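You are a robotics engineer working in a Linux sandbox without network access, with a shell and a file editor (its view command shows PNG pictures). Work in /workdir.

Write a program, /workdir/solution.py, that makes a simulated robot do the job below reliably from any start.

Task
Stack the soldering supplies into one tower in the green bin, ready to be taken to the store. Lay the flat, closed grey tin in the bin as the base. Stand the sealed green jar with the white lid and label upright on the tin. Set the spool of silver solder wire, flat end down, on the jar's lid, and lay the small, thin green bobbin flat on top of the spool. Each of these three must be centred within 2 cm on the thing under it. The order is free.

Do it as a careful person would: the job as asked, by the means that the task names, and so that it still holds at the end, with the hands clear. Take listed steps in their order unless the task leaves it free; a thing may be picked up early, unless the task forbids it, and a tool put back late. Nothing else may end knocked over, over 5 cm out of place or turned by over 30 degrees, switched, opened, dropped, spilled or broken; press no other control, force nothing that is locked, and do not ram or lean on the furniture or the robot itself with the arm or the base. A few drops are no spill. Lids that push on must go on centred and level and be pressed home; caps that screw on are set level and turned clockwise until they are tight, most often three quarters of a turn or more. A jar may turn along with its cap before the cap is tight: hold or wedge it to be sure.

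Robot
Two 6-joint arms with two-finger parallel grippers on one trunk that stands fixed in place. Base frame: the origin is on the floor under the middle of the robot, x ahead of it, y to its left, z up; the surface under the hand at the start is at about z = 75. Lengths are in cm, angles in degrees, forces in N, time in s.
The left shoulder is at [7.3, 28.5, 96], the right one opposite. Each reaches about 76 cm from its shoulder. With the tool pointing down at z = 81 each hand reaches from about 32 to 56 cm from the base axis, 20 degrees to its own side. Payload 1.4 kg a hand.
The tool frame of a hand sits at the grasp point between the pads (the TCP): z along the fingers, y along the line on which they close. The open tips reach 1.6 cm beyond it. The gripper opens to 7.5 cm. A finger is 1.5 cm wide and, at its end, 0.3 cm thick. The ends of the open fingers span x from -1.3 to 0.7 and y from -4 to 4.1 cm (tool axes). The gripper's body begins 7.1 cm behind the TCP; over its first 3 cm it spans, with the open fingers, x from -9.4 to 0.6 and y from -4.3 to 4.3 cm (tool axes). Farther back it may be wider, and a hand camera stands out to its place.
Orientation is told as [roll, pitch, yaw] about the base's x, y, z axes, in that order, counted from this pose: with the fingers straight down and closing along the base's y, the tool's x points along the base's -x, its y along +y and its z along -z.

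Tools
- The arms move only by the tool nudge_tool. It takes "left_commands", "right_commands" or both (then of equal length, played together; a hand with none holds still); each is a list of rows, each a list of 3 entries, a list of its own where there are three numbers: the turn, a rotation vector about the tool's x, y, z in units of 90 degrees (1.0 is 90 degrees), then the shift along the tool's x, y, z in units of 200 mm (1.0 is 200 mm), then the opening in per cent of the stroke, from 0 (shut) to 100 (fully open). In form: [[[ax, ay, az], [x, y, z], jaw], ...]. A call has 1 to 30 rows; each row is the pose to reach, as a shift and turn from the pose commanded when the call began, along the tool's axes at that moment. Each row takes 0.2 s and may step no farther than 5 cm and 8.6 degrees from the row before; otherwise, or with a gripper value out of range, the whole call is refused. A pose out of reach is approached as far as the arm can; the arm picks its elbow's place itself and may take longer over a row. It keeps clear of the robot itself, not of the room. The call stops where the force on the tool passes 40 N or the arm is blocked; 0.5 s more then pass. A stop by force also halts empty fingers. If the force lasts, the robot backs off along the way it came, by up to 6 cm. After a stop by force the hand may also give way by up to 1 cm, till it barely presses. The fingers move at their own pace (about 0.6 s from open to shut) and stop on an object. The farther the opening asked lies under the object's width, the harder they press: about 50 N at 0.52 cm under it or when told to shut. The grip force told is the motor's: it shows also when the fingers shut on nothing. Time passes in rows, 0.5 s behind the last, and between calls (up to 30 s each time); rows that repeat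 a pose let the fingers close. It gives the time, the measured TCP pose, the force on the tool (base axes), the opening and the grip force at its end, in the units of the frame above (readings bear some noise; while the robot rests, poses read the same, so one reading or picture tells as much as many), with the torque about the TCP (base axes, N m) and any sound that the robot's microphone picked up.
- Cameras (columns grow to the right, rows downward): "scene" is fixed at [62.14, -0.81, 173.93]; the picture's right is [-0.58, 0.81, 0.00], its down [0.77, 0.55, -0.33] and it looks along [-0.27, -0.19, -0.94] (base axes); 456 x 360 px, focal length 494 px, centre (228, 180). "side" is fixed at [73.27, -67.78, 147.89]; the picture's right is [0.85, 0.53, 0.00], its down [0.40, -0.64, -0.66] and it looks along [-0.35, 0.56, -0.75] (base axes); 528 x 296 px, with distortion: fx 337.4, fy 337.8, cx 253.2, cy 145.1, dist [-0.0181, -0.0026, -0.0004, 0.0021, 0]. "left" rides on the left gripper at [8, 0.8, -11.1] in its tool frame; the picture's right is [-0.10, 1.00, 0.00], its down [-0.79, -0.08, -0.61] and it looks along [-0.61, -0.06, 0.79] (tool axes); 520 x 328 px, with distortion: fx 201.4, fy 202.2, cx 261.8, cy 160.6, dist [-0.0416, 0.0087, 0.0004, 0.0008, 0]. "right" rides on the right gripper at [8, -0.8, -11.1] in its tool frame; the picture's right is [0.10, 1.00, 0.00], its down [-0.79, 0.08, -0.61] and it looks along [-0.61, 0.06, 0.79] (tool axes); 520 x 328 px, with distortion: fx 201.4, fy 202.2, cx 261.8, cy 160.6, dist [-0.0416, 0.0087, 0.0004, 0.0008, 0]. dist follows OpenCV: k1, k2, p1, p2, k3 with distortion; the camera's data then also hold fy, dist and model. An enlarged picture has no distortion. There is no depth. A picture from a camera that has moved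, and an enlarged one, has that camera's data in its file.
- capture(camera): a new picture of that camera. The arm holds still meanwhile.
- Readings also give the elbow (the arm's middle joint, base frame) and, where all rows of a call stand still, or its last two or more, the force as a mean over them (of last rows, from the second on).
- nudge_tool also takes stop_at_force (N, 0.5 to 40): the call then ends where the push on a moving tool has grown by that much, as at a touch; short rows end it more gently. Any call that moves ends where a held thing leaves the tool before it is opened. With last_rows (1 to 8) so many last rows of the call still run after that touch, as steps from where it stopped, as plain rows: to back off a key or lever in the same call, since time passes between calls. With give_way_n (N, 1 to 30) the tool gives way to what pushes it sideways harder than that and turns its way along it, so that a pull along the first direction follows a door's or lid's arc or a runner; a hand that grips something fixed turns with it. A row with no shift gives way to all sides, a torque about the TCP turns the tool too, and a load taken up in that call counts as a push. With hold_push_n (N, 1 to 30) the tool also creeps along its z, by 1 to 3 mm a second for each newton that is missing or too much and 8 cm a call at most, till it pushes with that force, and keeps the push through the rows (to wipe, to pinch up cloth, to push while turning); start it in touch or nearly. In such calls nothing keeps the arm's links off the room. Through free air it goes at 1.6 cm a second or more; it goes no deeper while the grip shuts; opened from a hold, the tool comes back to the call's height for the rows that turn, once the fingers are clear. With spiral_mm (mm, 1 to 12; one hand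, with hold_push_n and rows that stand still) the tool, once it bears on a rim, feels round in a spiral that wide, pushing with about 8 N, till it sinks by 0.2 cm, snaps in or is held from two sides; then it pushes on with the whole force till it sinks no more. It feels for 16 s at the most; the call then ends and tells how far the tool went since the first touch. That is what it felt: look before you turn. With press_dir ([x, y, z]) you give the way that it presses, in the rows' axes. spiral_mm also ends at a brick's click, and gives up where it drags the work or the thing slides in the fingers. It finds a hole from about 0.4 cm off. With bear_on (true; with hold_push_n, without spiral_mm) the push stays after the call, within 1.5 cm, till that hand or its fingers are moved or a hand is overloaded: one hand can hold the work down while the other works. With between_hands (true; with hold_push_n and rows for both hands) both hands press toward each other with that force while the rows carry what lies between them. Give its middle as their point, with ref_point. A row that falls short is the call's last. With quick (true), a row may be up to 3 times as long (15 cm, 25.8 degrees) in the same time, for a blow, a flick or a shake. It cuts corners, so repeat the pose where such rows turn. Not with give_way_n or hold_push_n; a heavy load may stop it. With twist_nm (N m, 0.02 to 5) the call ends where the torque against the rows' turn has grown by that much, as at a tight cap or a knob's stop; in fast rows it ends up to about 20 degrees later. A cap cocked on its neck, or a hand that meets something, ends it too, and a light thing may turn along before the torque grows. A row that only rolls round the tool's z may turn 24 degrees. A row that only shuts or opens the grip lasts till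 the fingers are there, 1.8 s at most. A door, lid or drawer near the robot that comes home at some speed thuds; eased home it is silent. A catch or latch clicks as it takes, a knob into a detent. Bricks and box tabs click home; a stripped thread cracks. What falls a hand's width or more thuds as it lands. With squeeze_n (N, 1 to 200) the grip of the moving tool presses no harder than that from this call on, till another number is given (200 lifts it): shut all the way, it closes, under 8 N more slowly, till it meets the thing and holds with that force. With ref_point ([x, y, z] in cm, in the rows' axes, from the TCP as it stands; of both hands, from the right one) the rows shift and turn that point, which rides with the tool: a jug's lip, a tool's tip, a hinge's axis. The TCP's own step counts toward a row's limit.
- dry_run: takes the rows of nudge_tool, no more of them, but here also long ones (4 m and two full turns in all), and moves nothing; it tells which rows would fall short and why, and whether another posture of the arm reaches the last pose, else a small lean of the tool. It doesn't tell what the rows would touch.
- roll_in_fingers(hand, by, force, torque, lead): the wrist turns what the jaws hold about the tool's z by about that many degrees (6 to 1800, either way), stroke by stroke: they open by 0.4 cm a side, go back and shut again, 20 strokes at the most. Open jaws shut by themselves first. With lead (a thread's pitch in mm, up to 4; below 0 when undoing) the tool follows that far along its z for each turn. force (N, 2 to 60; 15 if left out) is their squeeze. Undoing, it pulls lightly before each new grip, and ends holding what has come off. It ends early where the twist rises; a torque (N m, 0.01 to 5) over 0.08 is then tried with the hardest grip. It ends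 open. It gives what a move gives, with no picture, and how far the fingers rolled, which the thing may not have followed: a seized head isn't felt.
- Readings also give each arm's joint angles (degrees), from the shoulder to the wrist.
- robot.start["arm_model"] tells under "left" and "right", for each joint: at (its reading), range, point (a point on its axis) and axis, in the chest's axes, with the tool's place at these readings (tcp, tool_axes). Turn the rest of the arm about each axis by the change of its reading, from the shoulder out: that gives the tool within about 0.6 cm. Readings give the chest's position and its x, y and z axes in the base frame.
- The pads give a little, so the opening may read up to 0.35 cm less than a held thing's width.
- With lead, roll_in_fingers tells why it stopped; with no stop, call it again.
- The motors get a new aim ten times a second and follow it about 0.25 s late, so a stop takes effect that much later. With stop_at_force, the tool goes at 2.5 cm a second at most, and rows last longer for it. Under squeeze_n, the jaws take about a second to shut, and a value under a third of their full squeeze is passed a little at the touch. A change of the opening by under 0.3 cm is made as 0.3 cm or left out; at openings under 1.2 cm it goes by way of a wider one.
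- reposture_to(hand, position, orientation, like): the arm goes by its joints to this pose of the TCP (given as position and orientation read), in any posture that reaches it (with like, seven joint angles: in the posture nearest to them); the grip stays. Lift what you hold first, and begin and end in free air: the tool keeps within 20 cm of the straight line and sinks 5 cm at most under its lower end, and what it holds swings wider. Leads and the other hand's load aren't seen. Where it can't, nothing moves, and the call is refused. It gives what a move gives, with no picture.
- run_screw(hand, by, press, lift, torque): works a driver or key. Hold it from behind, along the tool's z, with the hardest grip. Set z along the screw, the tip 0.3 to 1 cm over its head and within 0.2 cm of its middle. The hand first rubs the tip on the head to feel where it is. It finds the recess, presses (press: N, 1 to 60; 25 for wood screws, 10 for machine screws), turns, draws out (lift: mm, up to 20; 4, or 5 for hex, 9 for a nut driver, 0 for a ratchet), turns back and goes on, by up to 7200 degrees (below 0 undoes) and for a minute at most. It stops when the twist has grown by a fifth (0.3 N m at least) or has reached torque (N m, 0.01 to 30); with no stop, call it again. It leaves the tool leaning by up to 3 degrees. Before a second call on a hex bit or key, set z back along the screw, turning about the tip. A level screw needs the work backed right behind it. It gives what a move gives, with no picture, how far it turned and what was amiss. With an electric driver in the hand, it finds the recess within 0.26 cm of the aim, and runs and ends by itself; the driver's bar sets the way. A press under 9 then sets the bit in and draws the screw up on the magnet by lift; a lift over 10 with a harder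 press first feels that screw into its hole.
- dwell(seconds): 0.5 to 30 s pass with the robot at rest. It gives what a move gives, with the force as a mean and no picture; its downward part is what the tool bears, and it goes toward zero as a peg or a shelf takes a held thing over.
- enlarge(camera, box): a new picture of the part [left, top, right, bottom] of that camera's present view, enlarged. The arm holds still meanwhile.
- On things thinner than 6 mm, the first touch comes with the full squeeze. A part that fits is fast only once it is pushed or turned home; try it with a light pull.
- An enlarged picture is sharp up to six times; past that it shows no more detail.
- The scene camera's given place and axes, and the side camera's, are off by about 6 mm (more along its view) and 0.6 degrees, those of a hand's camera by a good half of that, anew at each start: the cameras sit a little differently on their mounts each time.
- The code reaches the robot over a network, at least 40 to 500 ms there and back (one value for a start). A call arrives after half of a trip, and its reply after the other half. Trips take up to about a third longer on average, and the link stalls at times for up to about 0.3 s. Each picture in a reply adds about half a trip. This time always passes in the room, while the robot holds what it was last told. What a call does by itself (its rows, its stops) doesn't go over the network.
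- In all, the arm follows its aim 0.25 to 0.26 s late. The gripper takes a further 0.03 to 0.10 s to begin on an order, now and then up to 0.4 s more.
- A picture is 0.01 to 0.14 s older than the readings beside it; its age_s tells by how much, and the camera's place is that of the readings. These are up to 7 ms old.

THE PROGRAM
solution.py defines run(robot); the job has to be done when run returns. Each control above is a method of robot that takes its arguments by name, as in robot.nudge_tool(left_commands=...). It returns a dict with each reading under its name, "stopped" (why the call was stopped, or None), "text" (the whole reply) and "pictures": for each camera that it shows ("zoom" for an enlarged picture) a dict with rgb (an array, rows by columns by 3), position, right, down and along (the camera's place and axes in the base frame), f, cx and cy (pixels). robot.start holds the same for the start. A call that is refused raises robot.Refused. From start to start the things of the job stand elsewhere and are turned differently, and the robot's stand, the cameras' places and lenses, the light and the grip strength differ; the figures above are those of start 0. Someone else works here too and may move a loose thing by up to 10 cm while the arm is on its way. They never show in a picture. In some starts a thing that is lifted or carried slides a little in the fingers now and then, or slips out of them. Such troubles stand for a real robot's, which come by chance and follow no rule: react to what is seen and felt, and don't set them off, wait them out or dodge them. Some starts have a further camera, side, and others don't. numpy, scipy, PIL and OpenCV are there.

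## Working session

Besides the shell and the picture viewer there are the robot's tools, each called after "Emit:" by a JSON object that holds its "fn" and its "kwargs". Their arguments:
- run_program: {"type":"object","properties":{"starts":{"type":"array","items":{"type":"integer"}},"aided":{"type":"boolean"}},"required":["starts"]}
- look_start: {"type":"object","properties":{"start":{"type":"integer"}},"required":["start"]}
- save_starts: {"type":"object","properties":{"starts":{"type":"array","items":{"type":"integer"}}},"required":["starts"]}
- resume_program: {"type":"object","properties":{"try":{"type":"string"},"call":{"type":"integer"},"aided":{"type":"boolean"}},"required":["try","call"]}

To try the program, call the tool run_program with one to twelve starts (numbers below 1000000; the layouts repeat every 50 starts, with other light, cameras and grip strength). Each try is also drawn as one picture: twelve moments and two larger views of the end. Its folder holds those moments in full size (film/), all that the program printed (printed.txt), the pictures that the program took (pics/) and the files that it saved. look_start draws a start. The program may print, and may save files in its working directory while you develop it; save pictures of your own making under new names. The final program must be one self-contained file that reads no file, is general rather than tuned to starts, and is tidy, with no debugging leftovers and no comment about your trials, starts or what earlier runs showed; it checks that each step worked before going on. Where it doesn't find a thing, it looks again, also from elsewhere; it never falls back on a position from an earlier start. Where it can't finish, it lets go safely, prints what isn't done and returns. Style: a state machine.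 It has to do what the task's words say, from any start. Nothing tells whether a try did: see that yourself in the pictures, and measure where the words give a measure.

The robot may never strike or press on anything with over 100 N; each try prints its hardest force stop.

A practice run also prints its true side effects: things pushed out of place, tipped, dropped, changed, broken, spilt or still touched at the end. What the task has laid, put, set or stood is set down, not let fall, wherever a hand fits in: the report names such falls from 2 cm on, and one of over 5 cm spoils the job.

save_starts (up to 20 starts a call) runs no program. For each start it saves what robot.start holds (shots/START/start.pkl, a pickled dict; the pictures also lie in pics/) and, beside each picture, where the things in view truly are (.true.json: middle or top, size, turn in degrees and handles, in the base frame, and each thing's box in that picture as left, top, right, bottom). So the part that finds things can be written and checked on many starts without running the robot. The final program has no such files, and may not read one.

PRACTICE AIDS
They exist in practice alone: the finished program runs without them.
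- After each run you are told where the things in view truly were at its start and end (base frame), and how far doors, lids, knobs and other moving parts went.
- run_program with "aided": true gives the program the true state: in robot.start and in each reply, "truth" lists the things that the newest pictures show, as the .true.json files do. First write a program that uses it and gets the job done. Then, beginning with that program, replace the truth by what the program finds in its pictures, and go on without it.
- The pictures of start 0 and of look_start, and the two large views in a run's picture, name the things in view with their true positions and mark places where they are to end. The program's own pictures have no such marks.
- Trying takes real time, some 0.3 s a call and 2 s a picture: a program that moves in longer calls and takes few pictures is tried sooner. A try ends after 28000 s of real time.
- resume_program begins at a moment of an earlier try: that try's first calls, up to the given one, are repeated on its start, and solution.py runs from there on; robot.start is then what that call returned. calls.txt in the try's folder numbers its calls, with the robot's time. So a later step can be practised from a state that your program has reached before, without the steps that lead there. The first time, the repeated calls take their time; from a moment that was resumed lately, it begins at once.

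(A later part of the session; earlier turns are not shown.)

```bash
cd /workdir && cat src/g_bench.py
```

```text
# ---------------------------------------------------------------------------
# Keeping track of the things
# ---------------------------------------------------------------------------

SEARCH_AREA = np.array([[15.0, -55.0], [88.0, 70.0]])
STRAY = 12.0  # how far from its known place a thing is looked for at once
CLOSE_UP = 45.0  # from farther off, the little that shows of a covered thing is easily mistaken


def front_edge_votes(view, xs):
    """How much of a line at each x looks like the bench's front edge, where its warm white meets the floor's grey."""
    points = grid(xs, np.arange(-60, 60), [BENCH_Z]).reshape(len(xs), -1, 3)
    usable, warmth = 1.0, 0.0
    for side in (-1, 1):
        pixels = view.project(points + [0.6 * side, 0, 0])
        usable = usable * view.sample(view.clear * view.features["pale"], pixels)
        warmth = warmth + side * np.log(view.sample(view.rgb, pixels) + 0.05) @ [1, 0, -1]
    return np.convolve(((usable > 0.9) * ramp(warmth, 0.02, 0.07)).sum(1), np.ones(3) / 3, "same")


class Bench(Layout):
    """The layout as far as the pictures have shown it."""

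    edge_xs = np.arange(12.0, 36, 0.25)

    def __init__(self, hands):
        super().__init__(hands, Furniture(PLATFORM_FRONT), {})
        self.edge_votes = np.zeros(len(self.edge_xs))

    def find_furniture(self, views):
        """Places the bench by its front edge in the fixed cameras' pictures, and marks in them what the shelf hides."""
        self.edge_votes += sum(front_edge_votes(view, self.edge_xs) for view in views)
        if self.edge_votes.max() > np.median(self.edge_votes) + 8:
            self.furniture = Furniture(self.edge_xs[self.edge_votes.argmax()])
            shelf = self.furniture.front + np.array([SHELF_SETBACK, BENCH_DEPTH])
            for view, y in itertools.product(views, range(-80, 80, 10)):
                view.blank(grid(shelf, [y, y + 10], SHELF_HEIGHTS), 1)

    def rest_height(self, shape, place):
        """The height at which a thing seen at about this place must be standing."""
        heights = [BENCH_Z + (BIN.floor if shape in TOWER and self.in_bin(place) else 0.0)]
        heights += [self.things[s].place[2] + s.height for s in self.under(place + UP) if s is not shape]
        return max(heights) if shape in TOWER else BENCH_Z

    def search(self, view, shape, doubt, others):
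        """The most convincing sight of a shape round its known place, on the bench or on the tower; or None."""
        known = self.things.get(shape) or self.things.get(shape.twin)
        area = known.place[:2] + [[-STRAY], [STRAY]] if known else SEARCH_AREA
        if shape in TOPPLED:
            found = view.toppled_candidates(shape, *area, others)
        else:
            found = view.candidates(shape, BENCH_Z, *area, 3)
        for below in self.without(shape, BIN, TRAY, *TOPPLED).things.values():
            if shape in TOWER and self.in_bin(below.place):
                found += view.candidates(shape, below.place[2] + below.shape.height, *below.place[:2] + [[-3], [3]], 1)
        best, least = None, 0.33
        for score, pose in found:
            body = view.fit(shape, pose, doubt, others, 1.6 * shape.search[0])
            merit = body.match * view.colour_match(body, others) * np.sqrt(score) * ramp(body.shown, 0.1, 0.6)
            taken = any(other.shape in LOOSE and shape in LOOSE and other.match > 0.6
                        and body.place[2] < other.place[2] + other.shape.height - 0.7
                        and other.covers(view.eye, body.middle[None])[0] for other in others)
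            if body.match > 0.62 and merit > least and not taken and (shape not in LOOSE or body.closeness > 0.45):
                best, least = body, merit
        return best

    def sight(self, view, camera_doubt, pivot, seek, extra):
        """The things as this picture shows them: each looked for where it is known to be, then round about.

        A thing that is not known to stand is also looked for on its side.
        """
        shift, turn = camera_doubt
        seen, others = {}, [*self.things.values(), *extra]
        for shape, known in self.things.items():
            off = np.hypot(shift, np.radians(turn) * np.linalg.norm(known.place - pivot))
            aside = np.hypot(off, known.doubt)
            doubt = (aside, aside, off, turn, turn, turn + 30 * known.doubt / shape.radius)
            seen[shape] = view.fit(shape, known.pose, doubt, others, min(1.3 * aside, 1.5))
            if shape in TOPPLED:
                body, turned = seen[shape], Body(shape, seen[shape].pose @ upright([0, 0, 0], 180))
                body.match *= view.colour_match(turned, others) <= 1.6 * view.colour_match(body, others) + 0.1
        for shape in [BIN, TRAY, *TOWER, *(s for s in TOPPLED if s.twin not in self.things)]:
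            forms, body = {shape, shape.twin}, seen.get(shape) or seen.get(shape.twin)
            if body and self.over(shape):
                body.match *= body.match > 0.8 and np.linalg.norm(body.place - view.eye) < CLOSE_UP
                continue
            if (body and body.match > 0.72) or not (forms & set(seek) or (body and body.shown > 0.4)):
                continue
            others = [b if b.match > 0.6 else self.things[s] for s, b in seen.items() if s not in forms] + list(extra)
            found = self.search(view, shape, (0.5, 0.5, max(shift, 0.3 * turn), turn, turn, 8), others)
            if found and (not body or found.match > body.match + 0.08):
                seen.pop(shape.twin, None)
                seen[shape] = found
        return seen

    def observe(self, view, camera_doubt, pivot, seek=(), riding=()):
        """Brings the known places up to date from a picture; `riding` are bodies that move with the camera.

        Returns how each thing looked, and the twist about the pivot by which the camera's pose was off.
        """
        shift, turn = camera_doubt
        total = np.zeros(6)
        twist = view.rough_turn(self.things.values(), pivot, 2.2 * turn) if turn > 1.5 else total
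        for _ in range(3):
            total = total + twist
            for rider in [view, *riding]:
                rider.pose = nudged(twist, pivot) @ rider.pose
            seen = self.sight(view, (shift, min(turn, 1.5)), pivot, seek, riding)
            bodies = sorted((b for b in seen.values() if b.confirmed), key=lambda b: (b.shape is not BIN, b.place[2]))
            twist, changes, doubts = self.reconcile(bodies, camera_doubt, pivot, total)
            if (abs(twist / TWIST_UNITS) < [0.7, 0.7, 0.7, 1.2, 1.2, 1.2]).all():
                break
        for body, change, doubt in zip(bodies, changes, doubts):
            shape, pose = body.shape, twisted(body.pose, change)
            yaw = wrap(yaw_of(pose), shape.period or 360)
            pose = upright([*pose[:2, 3], self.rest_height(shape, pose[:3, 3])], yaw)
            if shape is BIN and BIN in self.things:
                self.things = self.after(BIN, pose).things
            self.things.pop(shape.twin, None)
            self.things[shape] = Body(shape, pose, doubt)
        return seen, total + twist

    def reconcile(self, bodies, camera_doubt, pivot, camera_moved):
        """Shares out the differences between seen and known poses among the camera and the things.

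        All things stand upright at known heights; one that seems far from its place is taken to have moved.
        """
        count = len(bodies)
        expected, spread = np.zeros((count + 1, 6)), np.zeros((count + 1, 6))
        expected[0], spread[0] = -camera_moved, np.repeat(camera_doubt, 3) * TWIST_UNITS
        links = np.zeros((count, 6, count + 1, 6))
        for i, body in enumerate(bodies, 1):
            shape, place = body.shape, body.place
            known = self.things.get(shape) or Body(shape, body.pose, 10.0)
            expected[i] = [*(known.place - place)[:2], self.rest_height(shape, place) - place[2],
                           *np.cross(body.pose[:3, 2], UP)[:2], np.radians(shape.turn_to(body.pose, known.pose))]
            spread[i] = [known.doubt, known.doubt, 0.05, 0.005, 0.005, known.doubt / shape.radius]
            links[i - 1, :, i], links[i - 1, :, 0] = np.eye(6), -np.eye(6)
            links[i - 1, :3, 0, 3:] = np.cross(np.eye(3), place - pivot)
        links = links.reshape(count, 6, -1) if count else []
        variance, belief = spread ** 2, np.ones(count)
        for _ in range(5):
            weight, pull = np.diag(1 / variance.ravel()), (expected / variance).ravel()
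            for body, link, share in zip(bodies, links, belief):
                weight += share * link.T @ body.weight @ link
                pull += share * link.T @ body.pull
            covariance = np.linalg.inv(weight)
            solution = (covariance @ pull).reshape(-1, 6)
            misses = [link @ solution.ravel() for link in links]
            belief = [1 / (1 + miss @ body.weight @ miss / 8) for body, miss in zip(bodies, misses)]
            variance[1:] = spread[1:] ** 2 + (solution - expected)[1:] ** 2 * [0.5, 0.5, 0, 0, 0, 0.5]
        doubts = np.sqrt(np.diag(covariance).reshape(-1, 6)[1:, :2].mean(1))
        return solution[0], solution[1:], np.clip(doubts + 0.05, 0.15, 1.2)
```

```bash
cd /workdir && cat src/c_vision.py
```

```text
# ---------------------------------------------------------------------------
# Vision
# ---------------------------------------------------------------------------


class Body:
    """A shape at a pose, as it is known or as a picture shows it."""

    def __init__(self, shape, pose, doubt=1.0):
        self.shape, self.pose = shape, pose
        self.doubt = doubt  # how far off its place may be
        self.shown = 0.0  # share of its edges that nothing else hides
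        self.match = 0.0  # share of those that the picture confirms
        self.closeness = 0.0  # the same, judged more strictly
        self.weight, self.pull = np.zeros((6, 6)), np.zeros(6)  # what these tell of a small motion of it

    @property
    def place(self):
        return self.pose[:3, 3]

    @property
    def middle(self):
        return self.place + self.pose[:3, 2] * self.shape.height / 2

    @property
    def confirmed(self):
        return self.match > 0.55 and self.shown * self.match > 0.17

    def hides(self, eye, points):
        eye, points = local(self.pose, eye), local(self.pose, points)
        hidden = np.zeros(len(points), bool)
        for solid in self.shape.solids:
            hidden |= solid.hides(eye, points)
        return hidden

    def covers(self, eye, points):
        """Whether the body shows at the same places of a picture as the points, before or behind them."""
        return self.hides(eye, eye + 3 * (points - eye))


class Stencil:
    """How a shape's top looks from straight above, as kernels for each yaw."""

    def __init__(self, shape):
        self.cell, self.roam, yaw_step = shape.search
        self.reach = int((shape.radius + shape.anchor + 1.0) / self.cell)
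        self.yaws = np.arange(0.0, max(shape.period, 1), yaw_step)
        span = np.arange(-self.reach, self.reach + 1) * self.cell
        offsets = grid(span, span, [0]).reshape(len(span), len(span), 3)
        rim = shape.edges(np.array([0.1, 0.0, 500.0]))
        rim = rim[rim[:, 2] > shape.height - 0.3]
        areas, lines = [], np.zeros((3, len(self.yaws), len(span), len(span)), np.float32)
        for k, turn in enumerate(upright([0, 0, 0], self.yaws)[:, :3, :3]):
            x, y, _ = np.moveaxis(offsets @ turn, -1, 0)
            self.names, wheres, self.leasts = zip(*shape.pattern(x + shape.anchor, y))
            areas.append([where / where.sum() for where in wheres])
            cells = ((rim[:, :3] - [shape.anchor, 0, 0]) @ turn.T / self.cell + self.reach).round().astype(int)
            tx, ty, _ = turn @ rim[:, 3:6].T
            for kernel, values in zip(lines[:, k], (ty * ty - tx * tx, -2 * tx * ty, 1.0)):
                np.add.at(kernel, (cells[:, 0], cells[:, 1]), values / len(rim))
        self.areas, self.lines = np.array(areas, np.float32).swapaxes(0, 1), lines

    @staticmethod
    @functools.cache
    def of(shape):
        return Stencil(shape)

    def score(self, total, features, grain, known):
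        agree = total(grain[0], self.lines[0]) + total(grain[1], self.lines[1])
        score = 0.15 + 0.85 * ramp(agree / np.maximum(total(known, self.lines[2]), 0.6), 0, 0.9)
        for feature, area, least in zip(features, self.areas, self.leasts):
            share = total(feature, area) / np.maximum(total(known, area), 0.5)
            score = score * np.maximum(least + (1 - least) * share, 0)
        return score


class View:
    """One picture with its camera and its colour features."""

    def __init__(self, picture, tint=None):
        self.pose = frame(*(np.asarray(picture[k], float) for k in ("right", "down", "along", "position")))
        self.pose[:3, :3] = Rotation.from_matrix(self.pose[:3, :3]).as_matrix()
        self.focal = np.array([picture["f"], picture.get("fy", picture["f"])])
        self.centre = np.array([picture["cx"], picture["cy"]]) - 0.5
        self.lens = picture.get("dist", np.zeros(5))
        rgb = cv2.GaussianBlur(np.asarray(picture["rgb"], np.float32), (0, 0), 0.6)
        self.size = np.array(rgb.shape[1::-1])
        neutral = rgb[::3, ::3].reshape(-1, 3)
        neutral = np.vstack([neutral[neutral.min(1) > 0.65 * neutral.max(1)], [[160, 160, 160]]])
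        level = max(np.percentile(neutral.mean(1), 80), 110.0)
        if tint is None:
            tint = np.median(neutral[neutral.mean(1) > 0.75 * min(level, 200)], axis=0)
        self.tint = tint / tint.mean()
        self.rgb = (rgb / (self.tint * level)).astype(np.float32)
        self.clear = np.ones(rgb.shape[:2], np.float32)
        self.features = self.colour_features()

    def colour_features(self):
        r, g, b = cv2.split(self.rgb)
        grey = (r + g + b) / 3
        green = ramp((g - np.maximum(r, 0.5 * (r + b))) / (g + 0.1), 0.1, 0.26) * ramp(g - b, -0.01, 0.02)
        orange = ramp((r - b) / (r + 0.05), 0.3, 0.5) * ramp((r - g) / (r + 0.05), 0.08, 0.18) * ramp(r, 0.35, 0.5)
        plain = 1 - ramp(np.ptp(self.rgb, axis=2) / (grey + 0.1), 0.22, 0.4)
        slope = np.hypot(cv2.Sobel(grey, -1, 1, 0), cv2.Sobel(grey, -1, 0, 1)) / (8 * (grey + 0.2))
        busy = ramp(cv2.GaussianBlur(slope, (0, 0), 1.0), 0.012, 0.035)
        pale = plain * ramp(grey, 0.25, 0.42)
        return {"green": green, "not green": 1 - green, "near green": cv2.dilate(ramp(green, 0, 0.6), np.ones((3, 3))),
                "orange": orange, "pale": pale, "grey": grey,
                "white": plain * ramp(grey, 0.55, 0.8), "busy": busy, "smooth": 1 - busy,
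                "marked": np.maximum(busy * pale, green), "dark": (1 - green) * (1 - ramp(grey, 0.3, 0.5)),
                "yellow": ramp((np.minimum(r, g) - b) / (r + 0.1), 0.25, 0.45) * (1 - green)}

    @property
    def eye(self):
        return self.pose[:3, 3]

    def project(self, points):
        p = local(self.pose, points)
        depth = np.maximum(p[..., 2], 0.45 * np.hypot(p[..., 0], p[..., 1]) + 1e-6)
        x, y = p[..., 0] / depth, p[..., 1] / depth
        k1, k2, p1, p2, k3 = self.lens
        r = x * x + y * y
        gain = 1 + r * (k1 + r * (k2 + r * k3))
        bent = [x * gain + 2 * p1 * x * y + p2 * (r + 2 * x * x), y * gain + p1 * (r + 2 * y * y) + 2 * p2 * x * y]
        return np.stack(bent, -1) * self.focal + self.centre

    def sample(self, image, pixels, border=cv2.BORDER_CONSTANT):
        table = pixels.astype(np.float32).reshape(len(pixels), -1, 2)
        values = cv2.remap(image, table, None, cv2.INTER_LINEAR, borderMode=border)
        return values.reshape(pixels.shape[:-1] + image.shape[2:])

    def sees(self, points):
        pixels = self.project(points)
        inside = ((pixels > 3) & (pixels < self.size - 4)).all(-1)
        return inside & (self.sample(self.clear, pixels) > 0.99)

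    def scale_at(self, point):
        """Pixels per cm."""
        return self.focal[0] / max(local(self.pose, point)[2], 5.0)

    def blank(self, hull, margin, mask=None):
        """Marks the picture of something convex as telling nothing."""
        mask = self.clear if mask is None else mask
        outline = cv2.convexHull(self.project(hull).round().astype(np.int32))
        cv2.fillConvexPoly(mask, outline, 0)
        cv2.polylines(mask, [outline], True, 0, 2 * margin + 1)

    # -- searching ------------------------------------------------------------

    def top_view(self, points, names):
        """The named features, the grain of the edges and what is known at all, at points of a level plane."""
        pixels = self.project(points)
        known = cv2.erode(self.sample(self.clear, pixels), np.ones((3, 3)))
        grey = self.sample(self.features["grey"], pixels, cv2.BORDER_REPLICATE)
        grey = cv2.GaussianBlur(np.log(grey + 0.2), (0, 0), 0.7)
        dx, dy = cv2.Sobel(grey, -1, 0, 1), cv2.Sobel(grey, -1, 1, 0)
        power = dx * dx + dy * dy + 0.08 ** 2
        grain = [known * (dx * dx - dy * dy) / power, known * 2 * dx * dy / power]
        return [known * self.sample(self.features[name], pixels) for name in names], grain, known

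    def candidates(self, shape, foot_z, low, high, count):
        """Likely (score, pose) of a shape that stands at a height between two corners, the best first."""
        stencil = Stencil.of(shape)
        cell, reach, roam = stencil.cell, stencil.reach, stencil.roam
        border = reach + roam
        rim = border * cell + shape.anchor
        xs, ys = (np.arange(a - rim, b + rim + cell, cell) for a, b in zip(low, high))
        points = grid(xs, ys, [foot_z + shape.height]).reshape(len(xs), len(ys), 3)
        images = self.top_view(points, stencil.names)

        def any_yaw(image, kernels):
            return cv2.filter2D(image, -1, kernels.mean(0))[border:-border, border:-border]

        def each_yaw(image, kernels):
            patch = image[i:i + 2 * border + 1, j:j + 2 * border + 1]
            windows = np.lib.stride_tricks.sliding_window_view(patch, kernels.shape[1:])
            return np.tensordot(windows, kernels, ((2, 3), (1, 2)))

        rough = stencil.score(any_yaw, *images).astype(np.float32)
        least = max(0.01, 0.25 * rough.max())
        found = []
        for _ in range(2 * count):
            i, j = np.unravel_index(rough.argmax(), rough.shape)
            if rough[i, j] < least:
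                break
            cv2.circle(rough, (int(j), int(i)), roam + 3, 0, -1)
            fine = stencil.score(each_yaw, *images)
            for _ in range(2 if shape is BIN else 1):
                a, b, k = np.unravel_index(fine.argmax(), fine.shape)
                yaw = stencil.yaws[k]
                origin = points[i + reach + a, j + reach + b] - shape.anchor * heading(yaw) - shape.height * UP
                found.append((fine[a, b, k], upright(origin, yaw)))
                fine[:, :, abs(wrap(stencil.yaws - yaw, 180)) < 40] = 0
        found.sort(key=lambda item: -item[0])
        return [item for item in found[:count] if item[0] > max(0.04, 0.4 * found[0][0])]

    def unexplained(self, bodies):
        """The parts of the picture that show neither the robot nor any of these bodies."""
        free = self.clear.copy()
        for body in bodies:
            outline = carry(body.pose, body.shape.edges(local(body.pose, self.eye))[:, :3])
            self.blank(outline, int(0.6 * self.scale_at(body.middle)), free)
        return free

    def green_patches(self, free, z, low, high):
        """Middles, at a height and between two corners, of the patches of green that are of a thing's size."""
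        xs, ys = (np.arange(a, b, 0.2) for a, b in zip(low, high))
        pixels = self.project(grid(xs, ys, [z]).reshape(len(xs), -1, 3))
        green = self.sample(self.features["green"] * free, pixels) > 0.4
        _, labels, boxes, _ = cv2.connectedComponentsWithStats(cv2.dilate(green.astype(np.uint8), np.ones((15, 15))))
        return [np.array([xs[i + tall // 2], ys[j + wide // 2], z]) for label, (j, i, wide, tall, _) in enumerate(boxes)
                if 20 < green[labels == label].sum() < 3000]

    def skin_match(self, shape, pose, free, shifts):
        """How well the colours on a toppled shape and round it fit (0 to 1), at each of these shifts from a pose."""
        body = Body(shape, pose)
        edges = self.visible_edges(body, [])[::2]
        outward = unit(np.cross(edges[:, 3:6], edges[:, :3] - self.eye))
        halo = np.vstack([edges[:, :3] + way * outward for way in (-0.5, 0.5)])
        parts = [("not green", halo[~body.covers(self.eye, halo)], -1.0)]
        for name, points, least in shape.twin.skin:
            points = carry(pose @ shape.lie, points)
            parts.append((name, points[~body.hides(self.eye, points)], least))
        score = np.ones(len(shifts))
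        for name, points, least in (part for part in parts if len(part[1])):
            pixels = self.project(points + shifts[:, None])
            known = self.sample(free, pixels)
            fit = least + (1 - least) * self.sample(self.features[name], pixels)
            score *= np.maximum((known * fit + 0.7 * (1 - known)).mean(1), 0)
        return score

    def toppled_candidates(self, shape, low, high, others):
        """Likely (score, pose) of a toppled shape, tried at all yaws round each patch of green that is unexplained."""
        free, shifts, found = self.unexplained(others), grid(*[np.arange(-3.6, 3.7, 0.4)] * 2, [0]), []
        for middle in self.green_patches(free, BENCH_Z + shape.height / 2, low, high):
            poses = upright(middle - shape.height / 2 * UP, np.arange(0, 360, 10))
            scores = np.array([self.skin_match(shape, pose, free, shifts) for pose in poses])
            best = scores.max(1)
            peaks = best * (best >= np.maximum(np.roll(best, 1), np.roll(best, -1)))
            found += [(best[k], shifted(poses[k], shifts[scores[k].argmax()]))
                      for k in np.argsort(-peaks)[:3] if peaks[k] > max(0.12, 0.6 * best.max())]
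        return found

    def colour_match(self, body, others):
        """How well the colours on a body fit its pattern (0 to about 1)."""
        shape = body.shape
        if shape in TOPPLED:
            free = self.unexplained(other for other in others if other.shape is not shape)
            return 1.5 * self.skin_match(shape, body.pose, free, np.zeros((1, 3)))[0]
        span = np.arange(-shape.radius - 1, shape.radius + 1, 0.8 * shape.search[0])
        points = grid(span, span, [shape.height])
        score = 1.0
        for name, where, least in shape.pattern(points[:, 0], points[:, 1]):
            spots = carry(body.pose, points[where])
            spots = spots[self.sees(spots)]
            if least <= 0:
                share = self.sample(self.features[name], self.project(spots)).mean() if len(spots) else 0.7
                score *= max(least + (1 - least) * share, 0)
        return score

    # -- fitting --------------------------------------------------------------

    def visible_edges(self, body, others):
        edges = edges_at(body.pose, body.shape.edges(local(body.pose, self.eye)))
        edges = edges[~body.hides(self.eye, edges[:, :3])]
        seen = self.sees(edges[:, :3]) if len(edges) else np.zeros(0, bool)
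        for other in others:
            if other.shape is not body.shape:
                seen &= ~other.hides(self.eye, edges[:, :3])
        body.shown = seen.sum() / max(len(seen), 1)
        return edges[seen]

    def find_edges(self, edges, gate):
        """Looks across each edge: (offset in pixels, trust, pixels per cm of shift along each base axis)."""
        points, kind = edges[:, :3], edges[:, 9:10]
        pixels = self.project(points)
        slopes = np.stack([self.project(points + 0.01 * axis) - pixels for axis in np.eye(3)], -1) / 0.01
        along = unit(np.einsum("nij,nj->ni", slopes, edges[:, 3:6]))
        across = along[:, ::-1] * [1, -1]
        across *= np.where(np.einsum("ni,nij,nj->n", across, slopes, edges[:, 6:9]) < 0, -1, 1)[:, None]
        half = int(min(2.5 * gate, 40)) + 5
        steps = np.arange(-half, half + 1)
        track = pixels[:, None] + steps[:, None] * across[:, None]

        def profile(image):
            return sum(self.sample(image, track + k * along[:, None], cv2.BORDER_REPLICATE) for k in (-1.2, 0, 1.2)) / 3

        rgb, green, orange = profile(self.rgb), profile(self.features["green"]), profile(self.features["orange"])
        change = (rgb[:, 2:] - rgb[:, :-2]) / (rgb.mean((1, 2), keepdims=True) + 0.2)
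        size = np.linalg.norm(change, axis=2)
        before, peak, after = size[:, :-2], size[:, 1:-1], size[:, 2:]
        darkens = change[:, 1:-1].sum(2) < 0
        fitting = np.select(
            [kind == GREEN, kind == GREENER, kind == ORANGE, kind == BRIGHTER, kind == DARKER],
            [green[:, :-4] * (1 - 0.6 * green[:, 4:]), green[:, :-4] * (1 - green[:, 4:]),
             orange[:, :-4] * (1 - 0.9 * orange[:, 4:]), np.where(darkens, 1.0, 0.5) * (1 - green[:, :-4]),
             np.where(darkens, 0.0, 1.0)], 0.7)
        trust = fitting * ramp(peak, 0.015, 0.06) * (0.6 + 0.4 * ramp(peak, 0.06, 0.4))
        trust *= (peak >= before) & (peak > after) & (self.sample(self.clear, track[:, 2:-2]) > 0.99)
        offset = steps[2:-2] + 0.5 * (after - before) / np.maximum(2 * peak - before - after, 1e-6)
        pick = np.arange(len(points)), (trust * np.exp(-0.5 * (steps[2:-2] / (gate + 0.5)) ** 2)).argmax(1)
        return np.clip(offset[pick], -half, half), trust[pick], np.einsum("ni,nij->nj", across, slopes)

    def rough_turn(self, bodies, pivot, most):
        """The twist about a pivot that brings the camera roughly into line with the bodies' coloured edges."""
        edges = np.vstack([np.zeros((0, 10))] + [self.visible_edges(body, bodies)[::2] for body in bodies])
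        turns = grid(*[np.linspace(-most, most, 13)] * 3)
        back = Rotation.from_rotvec(turns, degrees=True).as_matrix()
        score = -2.0 * dot(turns, turns) / most ** 2
        for kind, name in ((GREEN, "green"), (GREENER, "green"), (ORANGE, "orange"), (DARKER, "dark")):
            some = edges[edges[:, 9] == kind]
            if len(some):
                inner, outer = (self.project((some[:, :3] + way * some[:, 6:9] - pivot) @ back + pivot)
                                for way in (-0.7, 0.7))
                step = self.sample(self.features[name], inner) - self.sample(self.features[name], outer)
                score += (step * self.sample(self.clear, inner) * self.sample(self.clear, outer)).sum(1)
        return np.r_[0, 0, 0, np.radians(turns[score.argmax()])]

    def fit(self, shape, pose, doubt, others=(), slack=0.5, hinge=None):
        """The shape, moved from a pose within a doubt (three cm, three degrees) onto the picture's edges.

        It turns about the given hinge, or else about the middle of its foot.
        """
        body = Body(shape, pose)
        prior = 1 / (np.asarray(doubt) * TWIST_UNITS) ** 2
        moved = np.zeros(6)
        for slack in slack * 0.65 ** np.arange(8):
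            edges = self.visible_edges(body, others)
            if len(edges) < 12:
                body.match = 0.0
                break
            scale = self.scale_at(edges[:, :3].mean(0))
            gate = max(slack * scale, 0.9 + 0.04 * scale)
            offset, trust, slope = self.find_edges(edges, gate)
            pivot = body.place if hinge is None else hinge
            slopes = np.hstack([slope, np.cross(edges[:, :3] - pivot, slope)])
            miss = offset
            for widen in (2.0, 1.3, 1.0):
                weighted = slopes.T * trust / (gate + miss ** 2 / (widen ** 2 * gate)) ** 2
                step = np.linalg.solve(weighted @ slopes + np.diag(prior), weighted @ offset - prior * moved)
                miss = offset - slopes @ step
            moved += step
            body.pose = nudged(step, pivot) @ body.pose
            body.match = np.mean((abs(miss) < 1.4 * gate) * ramp(trust, 0.05, 0.25))
            body.closeness = np.mean(ramp(trust, 0.05, 0.25) / (1 + (2 * miss / gate) ** 2))
            independent = min(0.5, 25 / len(edges))
            body.weight, body.pull = independent * weighted @ slopes, independent * weighted @ miss
        return body
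```

```bash
cd /workdir && cat src/h_job.py
```

```text
# ---------------------------------------------------------------------------
# The job, as a state machine
# ---------------------------------------------------------------------------

OFF_CENTRE, OFF_CENTRE_LADEN = 1.5, 1.8  # a thing farther off the middle of the one under it is set down again
FIXED_CAMERA_DOUBT = (0.7, 0.6)
SWEEP = [(45, 25), (62, 20), (32, 12), (50, -5), (42, 42), (60, 40)]  # places to look at, y toward a hand's own side
DRAG_PRESS = 2.5  # so far under the tin's lid the command of a soft arm lies to press with some newtons
MOST_ATTEMPTS, WINDING_UP = 50, 10  # moves and mishaps allowed for the job, and then for leaving it in order
MOST_DEAD_ENDS = 3  # so often in a row it looks again when it finds nothing to do


class State(enum.Enum):
    SURVEY = enum.auto()
    CHOOSE = enum.auto()
    RECONSIDER = enum.auto()
    APPROACH = enum.auto()
    GRASP = enum.auto()
    CARRY = enum.auto()
    SET_DOWN = enum.auto()
    RAKE = enum.auto()
    DRAG = enum.auto()
    SLIDE = enum.auto()
    CHECK = enum.auto()
    INSPECT = enum.auto()
    RECOVER = enum.auto()
    FINISH = enum.auto()


def confirmed(seen):
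    return [shape for shape, body in seen.items() if body.confirmed]


class Job:
    """Each state is the method of its name, which returns the next state."""

    def __init__(self, robot):
        self.robot = robot
        self.hands = [Hand(robot, "left"), Hand(robot, "right")]
        self.bench = Bench(self.hands)
        self.fixed_cameras = [name for name in ("scene", "side") if name in robot.start["pictures"]]
        self.tints = {}
        self.move, self.level = None, 0
        self.bin_way = np.zeros(3)  # how far the robot has slid the bin
        self.attempts, self.mishaps_of_move, self.dead_ends = 0, 0, 0

    def run(self):
        state = State.SURVEY
        while state is not State.FINISH and self.attempts < MOST_ATTEMPTS + WINDING_UP:
            try:
                state = getattr(self, state.name.lower())()
            except (Trouble, self.robot.Refused) as trouble:
                print(f"{state.name}: {trouble}")
                self.attempts += 1
                self.mishaps_of_move += 1
                state = State.RECOVER
        self.finish()

    # -- what is known --------------------------------------------------------

    @property
    def things(self):
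        return self.bench.things

    def missing(self):
        return [shape for shape in [BIN, *TOWER] if shape not in self.things and shape.twin not in self.things]

    def nearest_hand(self, place):
        return min(self.hands, key=lambda hand: hand.distance(place))

    def height(self):
        """How many things stand properly in the tower."""
        for level, shape in enumerate(TOWER):
            if shape not in self.things or not self.bench.in_bin(self.things[shape].place):
                return level
            place = self.things[shape].place
            off = np.hypot(*(place - self.things[TOWER[level - 1]].place)[:2]) if level else 0.0
            most = OFF_CENTRE_LADEN if self.bench.over(shape) else OFF_CENTRE
            if abs(place[2] - tower_z(level)) > 0.2 or off > most:
                return level
        return len(TOWER)

    def strayed(self, move, way, turn):
        """Whether a move's thing is no longer where the move was planned for."""
        pose = self.things[move.shape].pose
        turned = not move.shape.round and abs(move.shape.turn_to(pose, move.origin)) > turn
        return turned or gap_between(pose, move.origin)[0] > way or self.height() != self.level

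    # -- looking --------------------------------------------------------------

    def blank_arms(self, view, hands):
        corners = unit(grid([-1, 0, 1], [-1, 0, 1], [-1, 0, 1]))
        for hand in hands:
            for centre, radius in zip(*hand.spheres()):
                if radius > 0.6 and local(view.pose, centre)[2] > radius:
                    view.blank(centre + radius * corners, 1)

    def look_from_above(self):
        """Looks with the fixed cameras, which only overrule a hand's camera where a thing has clearly moved."""
        exact = {shape: body for shape, body in self.things.items() if body.doubt < 0.4}
        views = [View(self.robot.capture(camera=camera)["pictures"][camera]) for camera in self.fixed_cameras]
        for view in views:
            self.blank_arms(view, self.hands)
        self.bench.find_furniture(views)
        found = []
        for view in views:
            found += confirmed(self.bench.observe(view, FIXED_CAMERA_DOUBT, view.eye, [BIN, TRAY, *TOWER])[0])
        for shape, body in exact.items():
            if shape in self.things and gap_between(body.pose, self.things[shape].pose)[0] < 2.0:
                self.things[shape] = body
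        return found

    def look(self, hand, seek=()):
        """Takes a picture with a hand's camera, and learns from it where the hand, its load and the things are."""
        view = hand.view(self.tints.get(hand))
        self.tints[hand] = view.tint
        held = [hand.examine_load(view)] if hand.load else []
        for body in held:
            body.pose = hand.pose @ hand.grip
        view.pose = hand.pose @ view.pose
        self.blank_arms(view, [other for other in self.hands if other is not hand])
        seen, twist = self.bench.observe(view, hand.doubt, hand.pose[:3, 3], seek, held)
        if confirmed(seen):
            hand.correct(twist)
        return seen

    def look_over(self, hand, place):
        """Looks from high up at the bench round a place."""
        bearing, distance = hand.bearing(place), hand.distance(place)
        over = hand.base + np.clip(distance - 5, 27, 47) * heading(bearing) - 8 * UP
        self.use(hand)
        self.go(hand, self.bench.vantage(hand, spots_at(over, bearing, 8 + 20 * ramp(distance, 45, 70)), 4))
        return self.look(hand, [BIN, TRAY, *TOWER])

    def look_for(self, hand, shape):
        """Makes sure of a thing from where the hand is, else from above; what is not to be seen is forgotten."""
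        place = self.things[shape].place
        if shape not in confirmed(self.look(hand, [shape])) and shape not in confirmed(self.look_over(hand, place)):
            self.things.pop(shape, None)
            raise Trouble(f"the {shape.name} is not where it was expected")

    # -- moving ---------------------------------------------------------------

    def go(self, hand, spot):
        route = self.bench.route(hand, spot)
        if route is None:
            hand.bad_spots.append(spot)
            raise Trouble(f"no clear way for the {hand.name} hand")
        hand.follow(route, 2.0 if hand.load else 3.0)

    def park(self, hand):
        if not hand.parked:
            self.go(hand, spots_at([26, 50 * hand.side, 95], 35 * hand.side, 5))
            hand.parked = True

    def use(self, hand):
        for other in self.hands:
            if other is not hand:
                self.park(other)

    def lower(self, hand, spot, heights):
        """Comes down over a spot in stages, each of which makes up for what the last fell short."""
        for height in heights:
            hand.go_on(displaced(spot, height * UP), 0.9)
            if hand.pose[2, 3] > spot[2] + height + 2.0:
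                hand.bad_spots.append(spot)
                raise Trouble(f"something holds the {hand.name} hand up")

    def let_go(self, hand, shape):
        """Opens and rises; fingertips that reach down to what bears the thing open only a little."""
        hand.load = None
        hand.set_jaws(opening_for(shape) if shape.tip else shape.width + 0.8)
        hand.shift((lift_over(shape, BENCH_Z) + 0.5) * UP)

    # -- states ---------------------------------------------------------------

    def survey(self):
        """Finds the bin and the things, and each hand's errors against them."""
        for hand in sorted(self.hands, key=lambda hand: -hand.side * hand.pose[1, 3]):
            self.park(hand)
        self.look_from_above()
        for hand in self.hands:
            if hand.checked_at is None:
                places = [body.place for shape, body in self.things.items() if shape is not TRAY]
                self.look_over(hand, np.mean(places or [[50, 0, BENCH_Z]], axis=0))
        for hand, (x, y) in itertools.product(self.hands[::-1], SWEEP):
            if self.missing() or hand.checked_at is None or hand.mount is None:
                self.look_over(hand, np.array([x, (y - 5 * self.dead_ends) * hand.side, BENCH_Z]))
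        return State.CHOOSE

    def choose(self):
        """Plans the next move: for the tower as long as there is hope, and at last for the bin's way back."""
        self.attempts += 1
        self.move, self.level, self.mishaps_of_move = None, self.height(), 0
        if self.attempts < MOST_ATTEMPTS and self.level < len(TOWER):
            self.move = self.building_move()
            if not self.move:
                return State.RECONSIDER
        elif BIN in self.things and np.linalg.norm(self.bin_way) > BIN_PLAY:
            self.move = cheapest(self.bench.slide(short * unit(self.bin_way) - self.bin_way) for short in (0, 1, 2.2))
            if not self.move and self.dead_ends < MOST_DEAD_ENDS:
                return State.RECONSIDER
        if not self.move:
            return State.INSPECT
        self.dead_ends = 0
        print(f"{self.move.hand.name} hand, {self.move.shape.name}: {self.move.purpose.value}")
        return State.APPROACH

    def building_move(self):
        if BIN not in self.things:
            return None
        move = cheapest(self.bench.righting(shape) for shape in TOPPLED if shape in self.things)
        if move or TOWER[self.level] not in self.things:
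            return move
        home = self.things[BIN].place - self.bin_way
        return self.bench.prepare_site(self.level, home) or self.bench.next_move(self.level)

    def reconsider(self):
        """With no move in sight, lets the arms go nearer to the ends of their reach and has them look anew."""
        self.dead_ends += 1
        if self.dead_ends > MOST_DEAD_ENDS:
            self.attempts, self.dead_ends = max(self.attempts, MOST_ATTEMPTS), 0
            return State.CHOOSE
        for hand in self.hands:
            hand.leeway, hand.bad_spots = min(0.4 * self.dead_ends, 1.0), []
        for shape in [*TOPPLED, *TOWER[self.level:][:1]]:
            if shape in self.things:
                place = self.things[shape].place
                self.look_over(self.nearest_hand(place), place)
        return State.SURVEY

    def approach(self):
        """Brings the hand over the thing and checks that it is still there."""
        move, hand = self.move, self.move.hand
        self.use(hand)
        hand.jaw = opening_for(move.shape)
        self.go(hand, self.bench.vantage(hand, move.take, lift_over(move.shape, move.origin[2, 3]) + 3))
        self.look_for(hand, move.shape)
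        if self.strayed(move, 0.8, 6):
            return State.CHOOSE
        without_lifting = {Purpose.RAKE: State.RAKE, Purpose.DRAG: State.DRAG, Purpose.SLIDE: State.SLIDE}
        return without_lifting.get(move.purpose, State.GRASP)

    def reach(self, lift):
        """Comes down to the move's first spot with one more look on the way; False if the thing has moved."""
        move, hand = self.move, self.move.hand

        def spot():
            pose = self.things[move.shape].pose
            if move.shape.round:
                pose = upright(pose[:3, 3], yaw_of(move.origin))
            return spot_of(pose @ inverse(move.origin) @ tool_pose(move.take))

        self.go(hand, displaced(spot(), (lift + 1.0) * UP))
        self.lower(hand, spot(), [lift - 0.3])
        body = self.look(hand, [move.shape]).get(move.shape)
        if not body or not (body.confirmed or body.shown < 0.25 or move.purpose in (Purpose.RAKE, Purpose.DRAG)):
            hand.bad_spots.append(move.take)
            raise Trouble(f"the {move.shape.name} is not under the hand")
        if self.strayed(move, 1.4, 10):
            return False
        self.lower(hand, spot(), [lift - 0.7, 0.6, 0.0])
        return True

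    def grasp(self):
        """Takes the thing and lifts it."""
        move, hand, shape = self.move, self.move.hand, self.move.shape
        lift = lift_over(shape, move.origin[2, 3])
        if not self.reach(lift):
            return State.CHOOSE
        hand.set_jaws(0.0)
        if not any(-0.8 < hand.opening - width < 0.4 for width in shape.widths):
            hand.bad_spots.append(spot_of(hand.pose))
            raise Trouble(f"the jaws shut to {hand.opening:.1f} cm, which is not the {shape.name}'s width")
        pose = self.things.pop(shape).pose
        yaw = yaw_of(pose) + (0 if shape.round else wrap(spot_of(hand.pose)[3] - yaw_of(pose), 90))
        hand.load, hand.grip = shape, inverse(hand.pose) @ upright(pose[:3, 3], yaw)
        hand.grip[1, 3] = 0.0
        if move.purpose is Purpose.RIGHT:
            hand.load, hand.grip, move.shape = shape.twin, hand.grip @ shape.lie, shape.twin
        hand.shift((max(lift if self.bench.in_bin(pose[:3, 3]) else 0, 2.5) + 0.5) * UP)
        return State.CARRY

    def leaving_spot(self):
        """Where to leave the load, by the latest news of the tower."""
        move = self.move
        if move.purpose is Purpose.STACK:
            targets = self.bench.targets(TOWER.index(move.shape))[0]
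            move.target = min(targets, key=lambda pose: np.dot(gap_between(pose, move.target), [1, 0.1]),
                              default=move.target)
        spot = self.bench.leaving_spot(move)
        if spot is None:
            raise Trouble(f"no room to set the {move.shape.name} down")
        return spot

    def carry(self):
        """Brings the load over its target."""
        move, hand = self.move, self.move.hand
        self.go(hand, self.bench.vantage(hand, self.leaving_spot(), 4.5 + move.shape.tip))
        self.look(hand)
        return State.SET_DOWN

    def set_down(self):
        """Lowers the load till it is borne, and lets go."""
        move, hand, shape = self.move, self.move.hand, self.move.shape
        lift = lift_over(TIN, move.target[2, 3])
        self.go(hand, displaced(self.leaving_spot(), (lift + 0.5) * UP))
        self.lower(hand, self.leaving_spot(), [lift - 1.0])
        self.look(hand)
        spot = self.leaving_spot()
        self.lower(hand, spot, [lift - 1.4, 1.5, 0.3] if lift > 3 else [0.9, 0.3])
        above = hand.bear_down(spot)
        if abs(above) > 0.9:
            if abs(above) < 1.8:  # unless the next picture tells otherwise, it has slid in the fingers
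                hand.grip = shifted(hand.grip, -above * hand.pose[2, :3])
            raise Trouble(f"the {shape.name} came to rest {above:+.1f} cm from the height expected")
        pose = hand.pose @ hand.grip
        self.things[shape] = Body(shape, upright([*pose[:2, 3], move.target[2, 3]], yaw_of(pose)), 0.4)
        self.let_go(hand, shape)
        return State.CHECK

    def rake(self):
        """Pushes the tin with the shut fingers."""
        move, hand = self.move, self.move.hand
        hand.set_jaws(0.0)
        if not self.reach(lift_over(TIN, BENCH_Z)):
            return State.CHOOSE
        way = (move.leave - move.take)[:3]
        hand.go_on(displaced(spot_of(hand.pose), way + 0.6 * unit(way)), 0.6)
        self.things[TIN] = Body(TIN, move.target, 1.5)
        hand.shift(4 * UP)
        return State.CHECK

    def drag(self):
        """Presses lightly on the tin with the shut fingers, and draws them back."""
        move, hand = self.move, self.move.hand
        hand.set_jaws(0.0)
        if not self.reach(1.4):
            return State.CHOOSE
        way = (move.leave - move.take)[:3]
        pressed = shifted(hand.aim, DRAG_PRESS * (0.4 * unit(way) - UP))
        hand.play([pressed, shifted(pressed, way), shifted(hand.aim, way + 3 * UP)], 0.5)
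        self.things[TIN] = Body(TIN, move.target, 1.5)
        return State.CHECK

    def slide(self):
        """Slides the bin, with whatever is in it, by its wall."""
        move, hand = self.move, self.move.hand
        if not self.reach(lift_over(BIN, BENCH_Z)):
            return State.CHOOSE
        hand.set_jaws(0.0)
        if not 0.15 < hand.opening < BIN.width + 0.5:
            raise Trouble("the jaws did not shut on the bin's wall")
        start, way = spot_of(hand.pose), (move.leave - move.take)[:3]
        try:
            for shift in (1.5 * unit(way), 0.7 * way, way):
                hand.go_on(displaced(start, shift), 0.4)
        finally:
            done = (hand.pose[:3, 3] - start[:3]) * [1, 1, 0]
            self.bin_way += done
            self.bench.things = self.bench.after(BIN, shifted(self.things[BIN].pose, done)).things
            self.things[BIN].doubt = 0.8
        self.let_go(hand, BIN)
        return State.CHECK

    def check(self):
        """Backs off and sees where the thing has come to lie."""
        move, hand = self.move, self.move.hand
        hand.jaw = STROKE
        spot = spots_at(move.leave[:3], move.leave[3], np.clip(move.leave[4], 0, 30), 0.7 * move.leave[5])
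        self.go(hand, self.bench.vantage(hand, spot, lift_over(move.shape, move.target[2, 3]) + 4))
        for each in self.hands:
            each.leeway = 0.0
        self.look_for(hand, move.shape)
        return State.CHOOSE

    def inspect(self):
        """With both hands clear, looks whether the tower is still as it was left."""
        for hand in self.hands:
            self.park(hand)
        top, found = TOWER[self.level - 1], self.look_from_above()
        if self.level and (top not in found or self.height() < self.level):
            place = self.things[top].place
            hand = self.nearest_hand(place)
            self.go(hand, self.bench.vantage(hand, spots_at(place, hand.bearing(place), 20), top.height + 7))
            self.look_for(hand, top)
        return State.FINISH if self.height() == self.level else State.CHOOSE

    def recover(self):
        """Gets the hands clear after a mishap; a load that is still held goes on, or else onto the bench."""
        readings = self.robot.dwell(seconds=1.5)
        for hand in (hand for hand in self.hands if not hand.parked):
            hand.take_readings(readings)
            if not hand.holding:
                hand.load = None
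                hand.set_jaws(min(hand.opening + 2, STROKE))
            hand.follow(self.bench.way_out(hand), 1.0)
            if not hand.load:
                hand.set_jaws(STROKE)
            self.look(hand, [] if hand.load else TOWER)
            if hand.load:
                if self.mishaps_of_move > 1 or self.attempts >= MOST_ATTEMPTS:
                    self.move = self.bench.put_away(self.move) or self.move
                return State.CARRY
        return State.SURVEY

    def finish(self):
        """Leaves the hands empty and clear, and tells what is not done."""
        for hand in self.hands:
            if hand.holding:
                with contextlib.suppress(Trouble, self.robot.Refused):
                    hand.play([shifted(hand.aim, (BENCH_Z - hand.aim[2, 3]) * UP)], 0.4, stop_at_force=8)
            with contextlib.suppress(Trouble, self.robot.Refused):
                if hand.load:
                    self.let_go(hand, hand.load)
                self.park(hand)
        for shape in self.missing():
            print(f"Not found: the {shape.name}.")
        for shape in TOWER[self.height():]:
            print(f"Not done: the {shape.name} is not in its place in the tower.")
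        if np.linalg.norm(self.bin_way) > BIN_PLAY:
            print("Not done: the bin is not back in its place.")
        if self.height() == len(TOWER):
            print("The tower stands in the bin.")


def run(robot):
    Job(robot).run()
```

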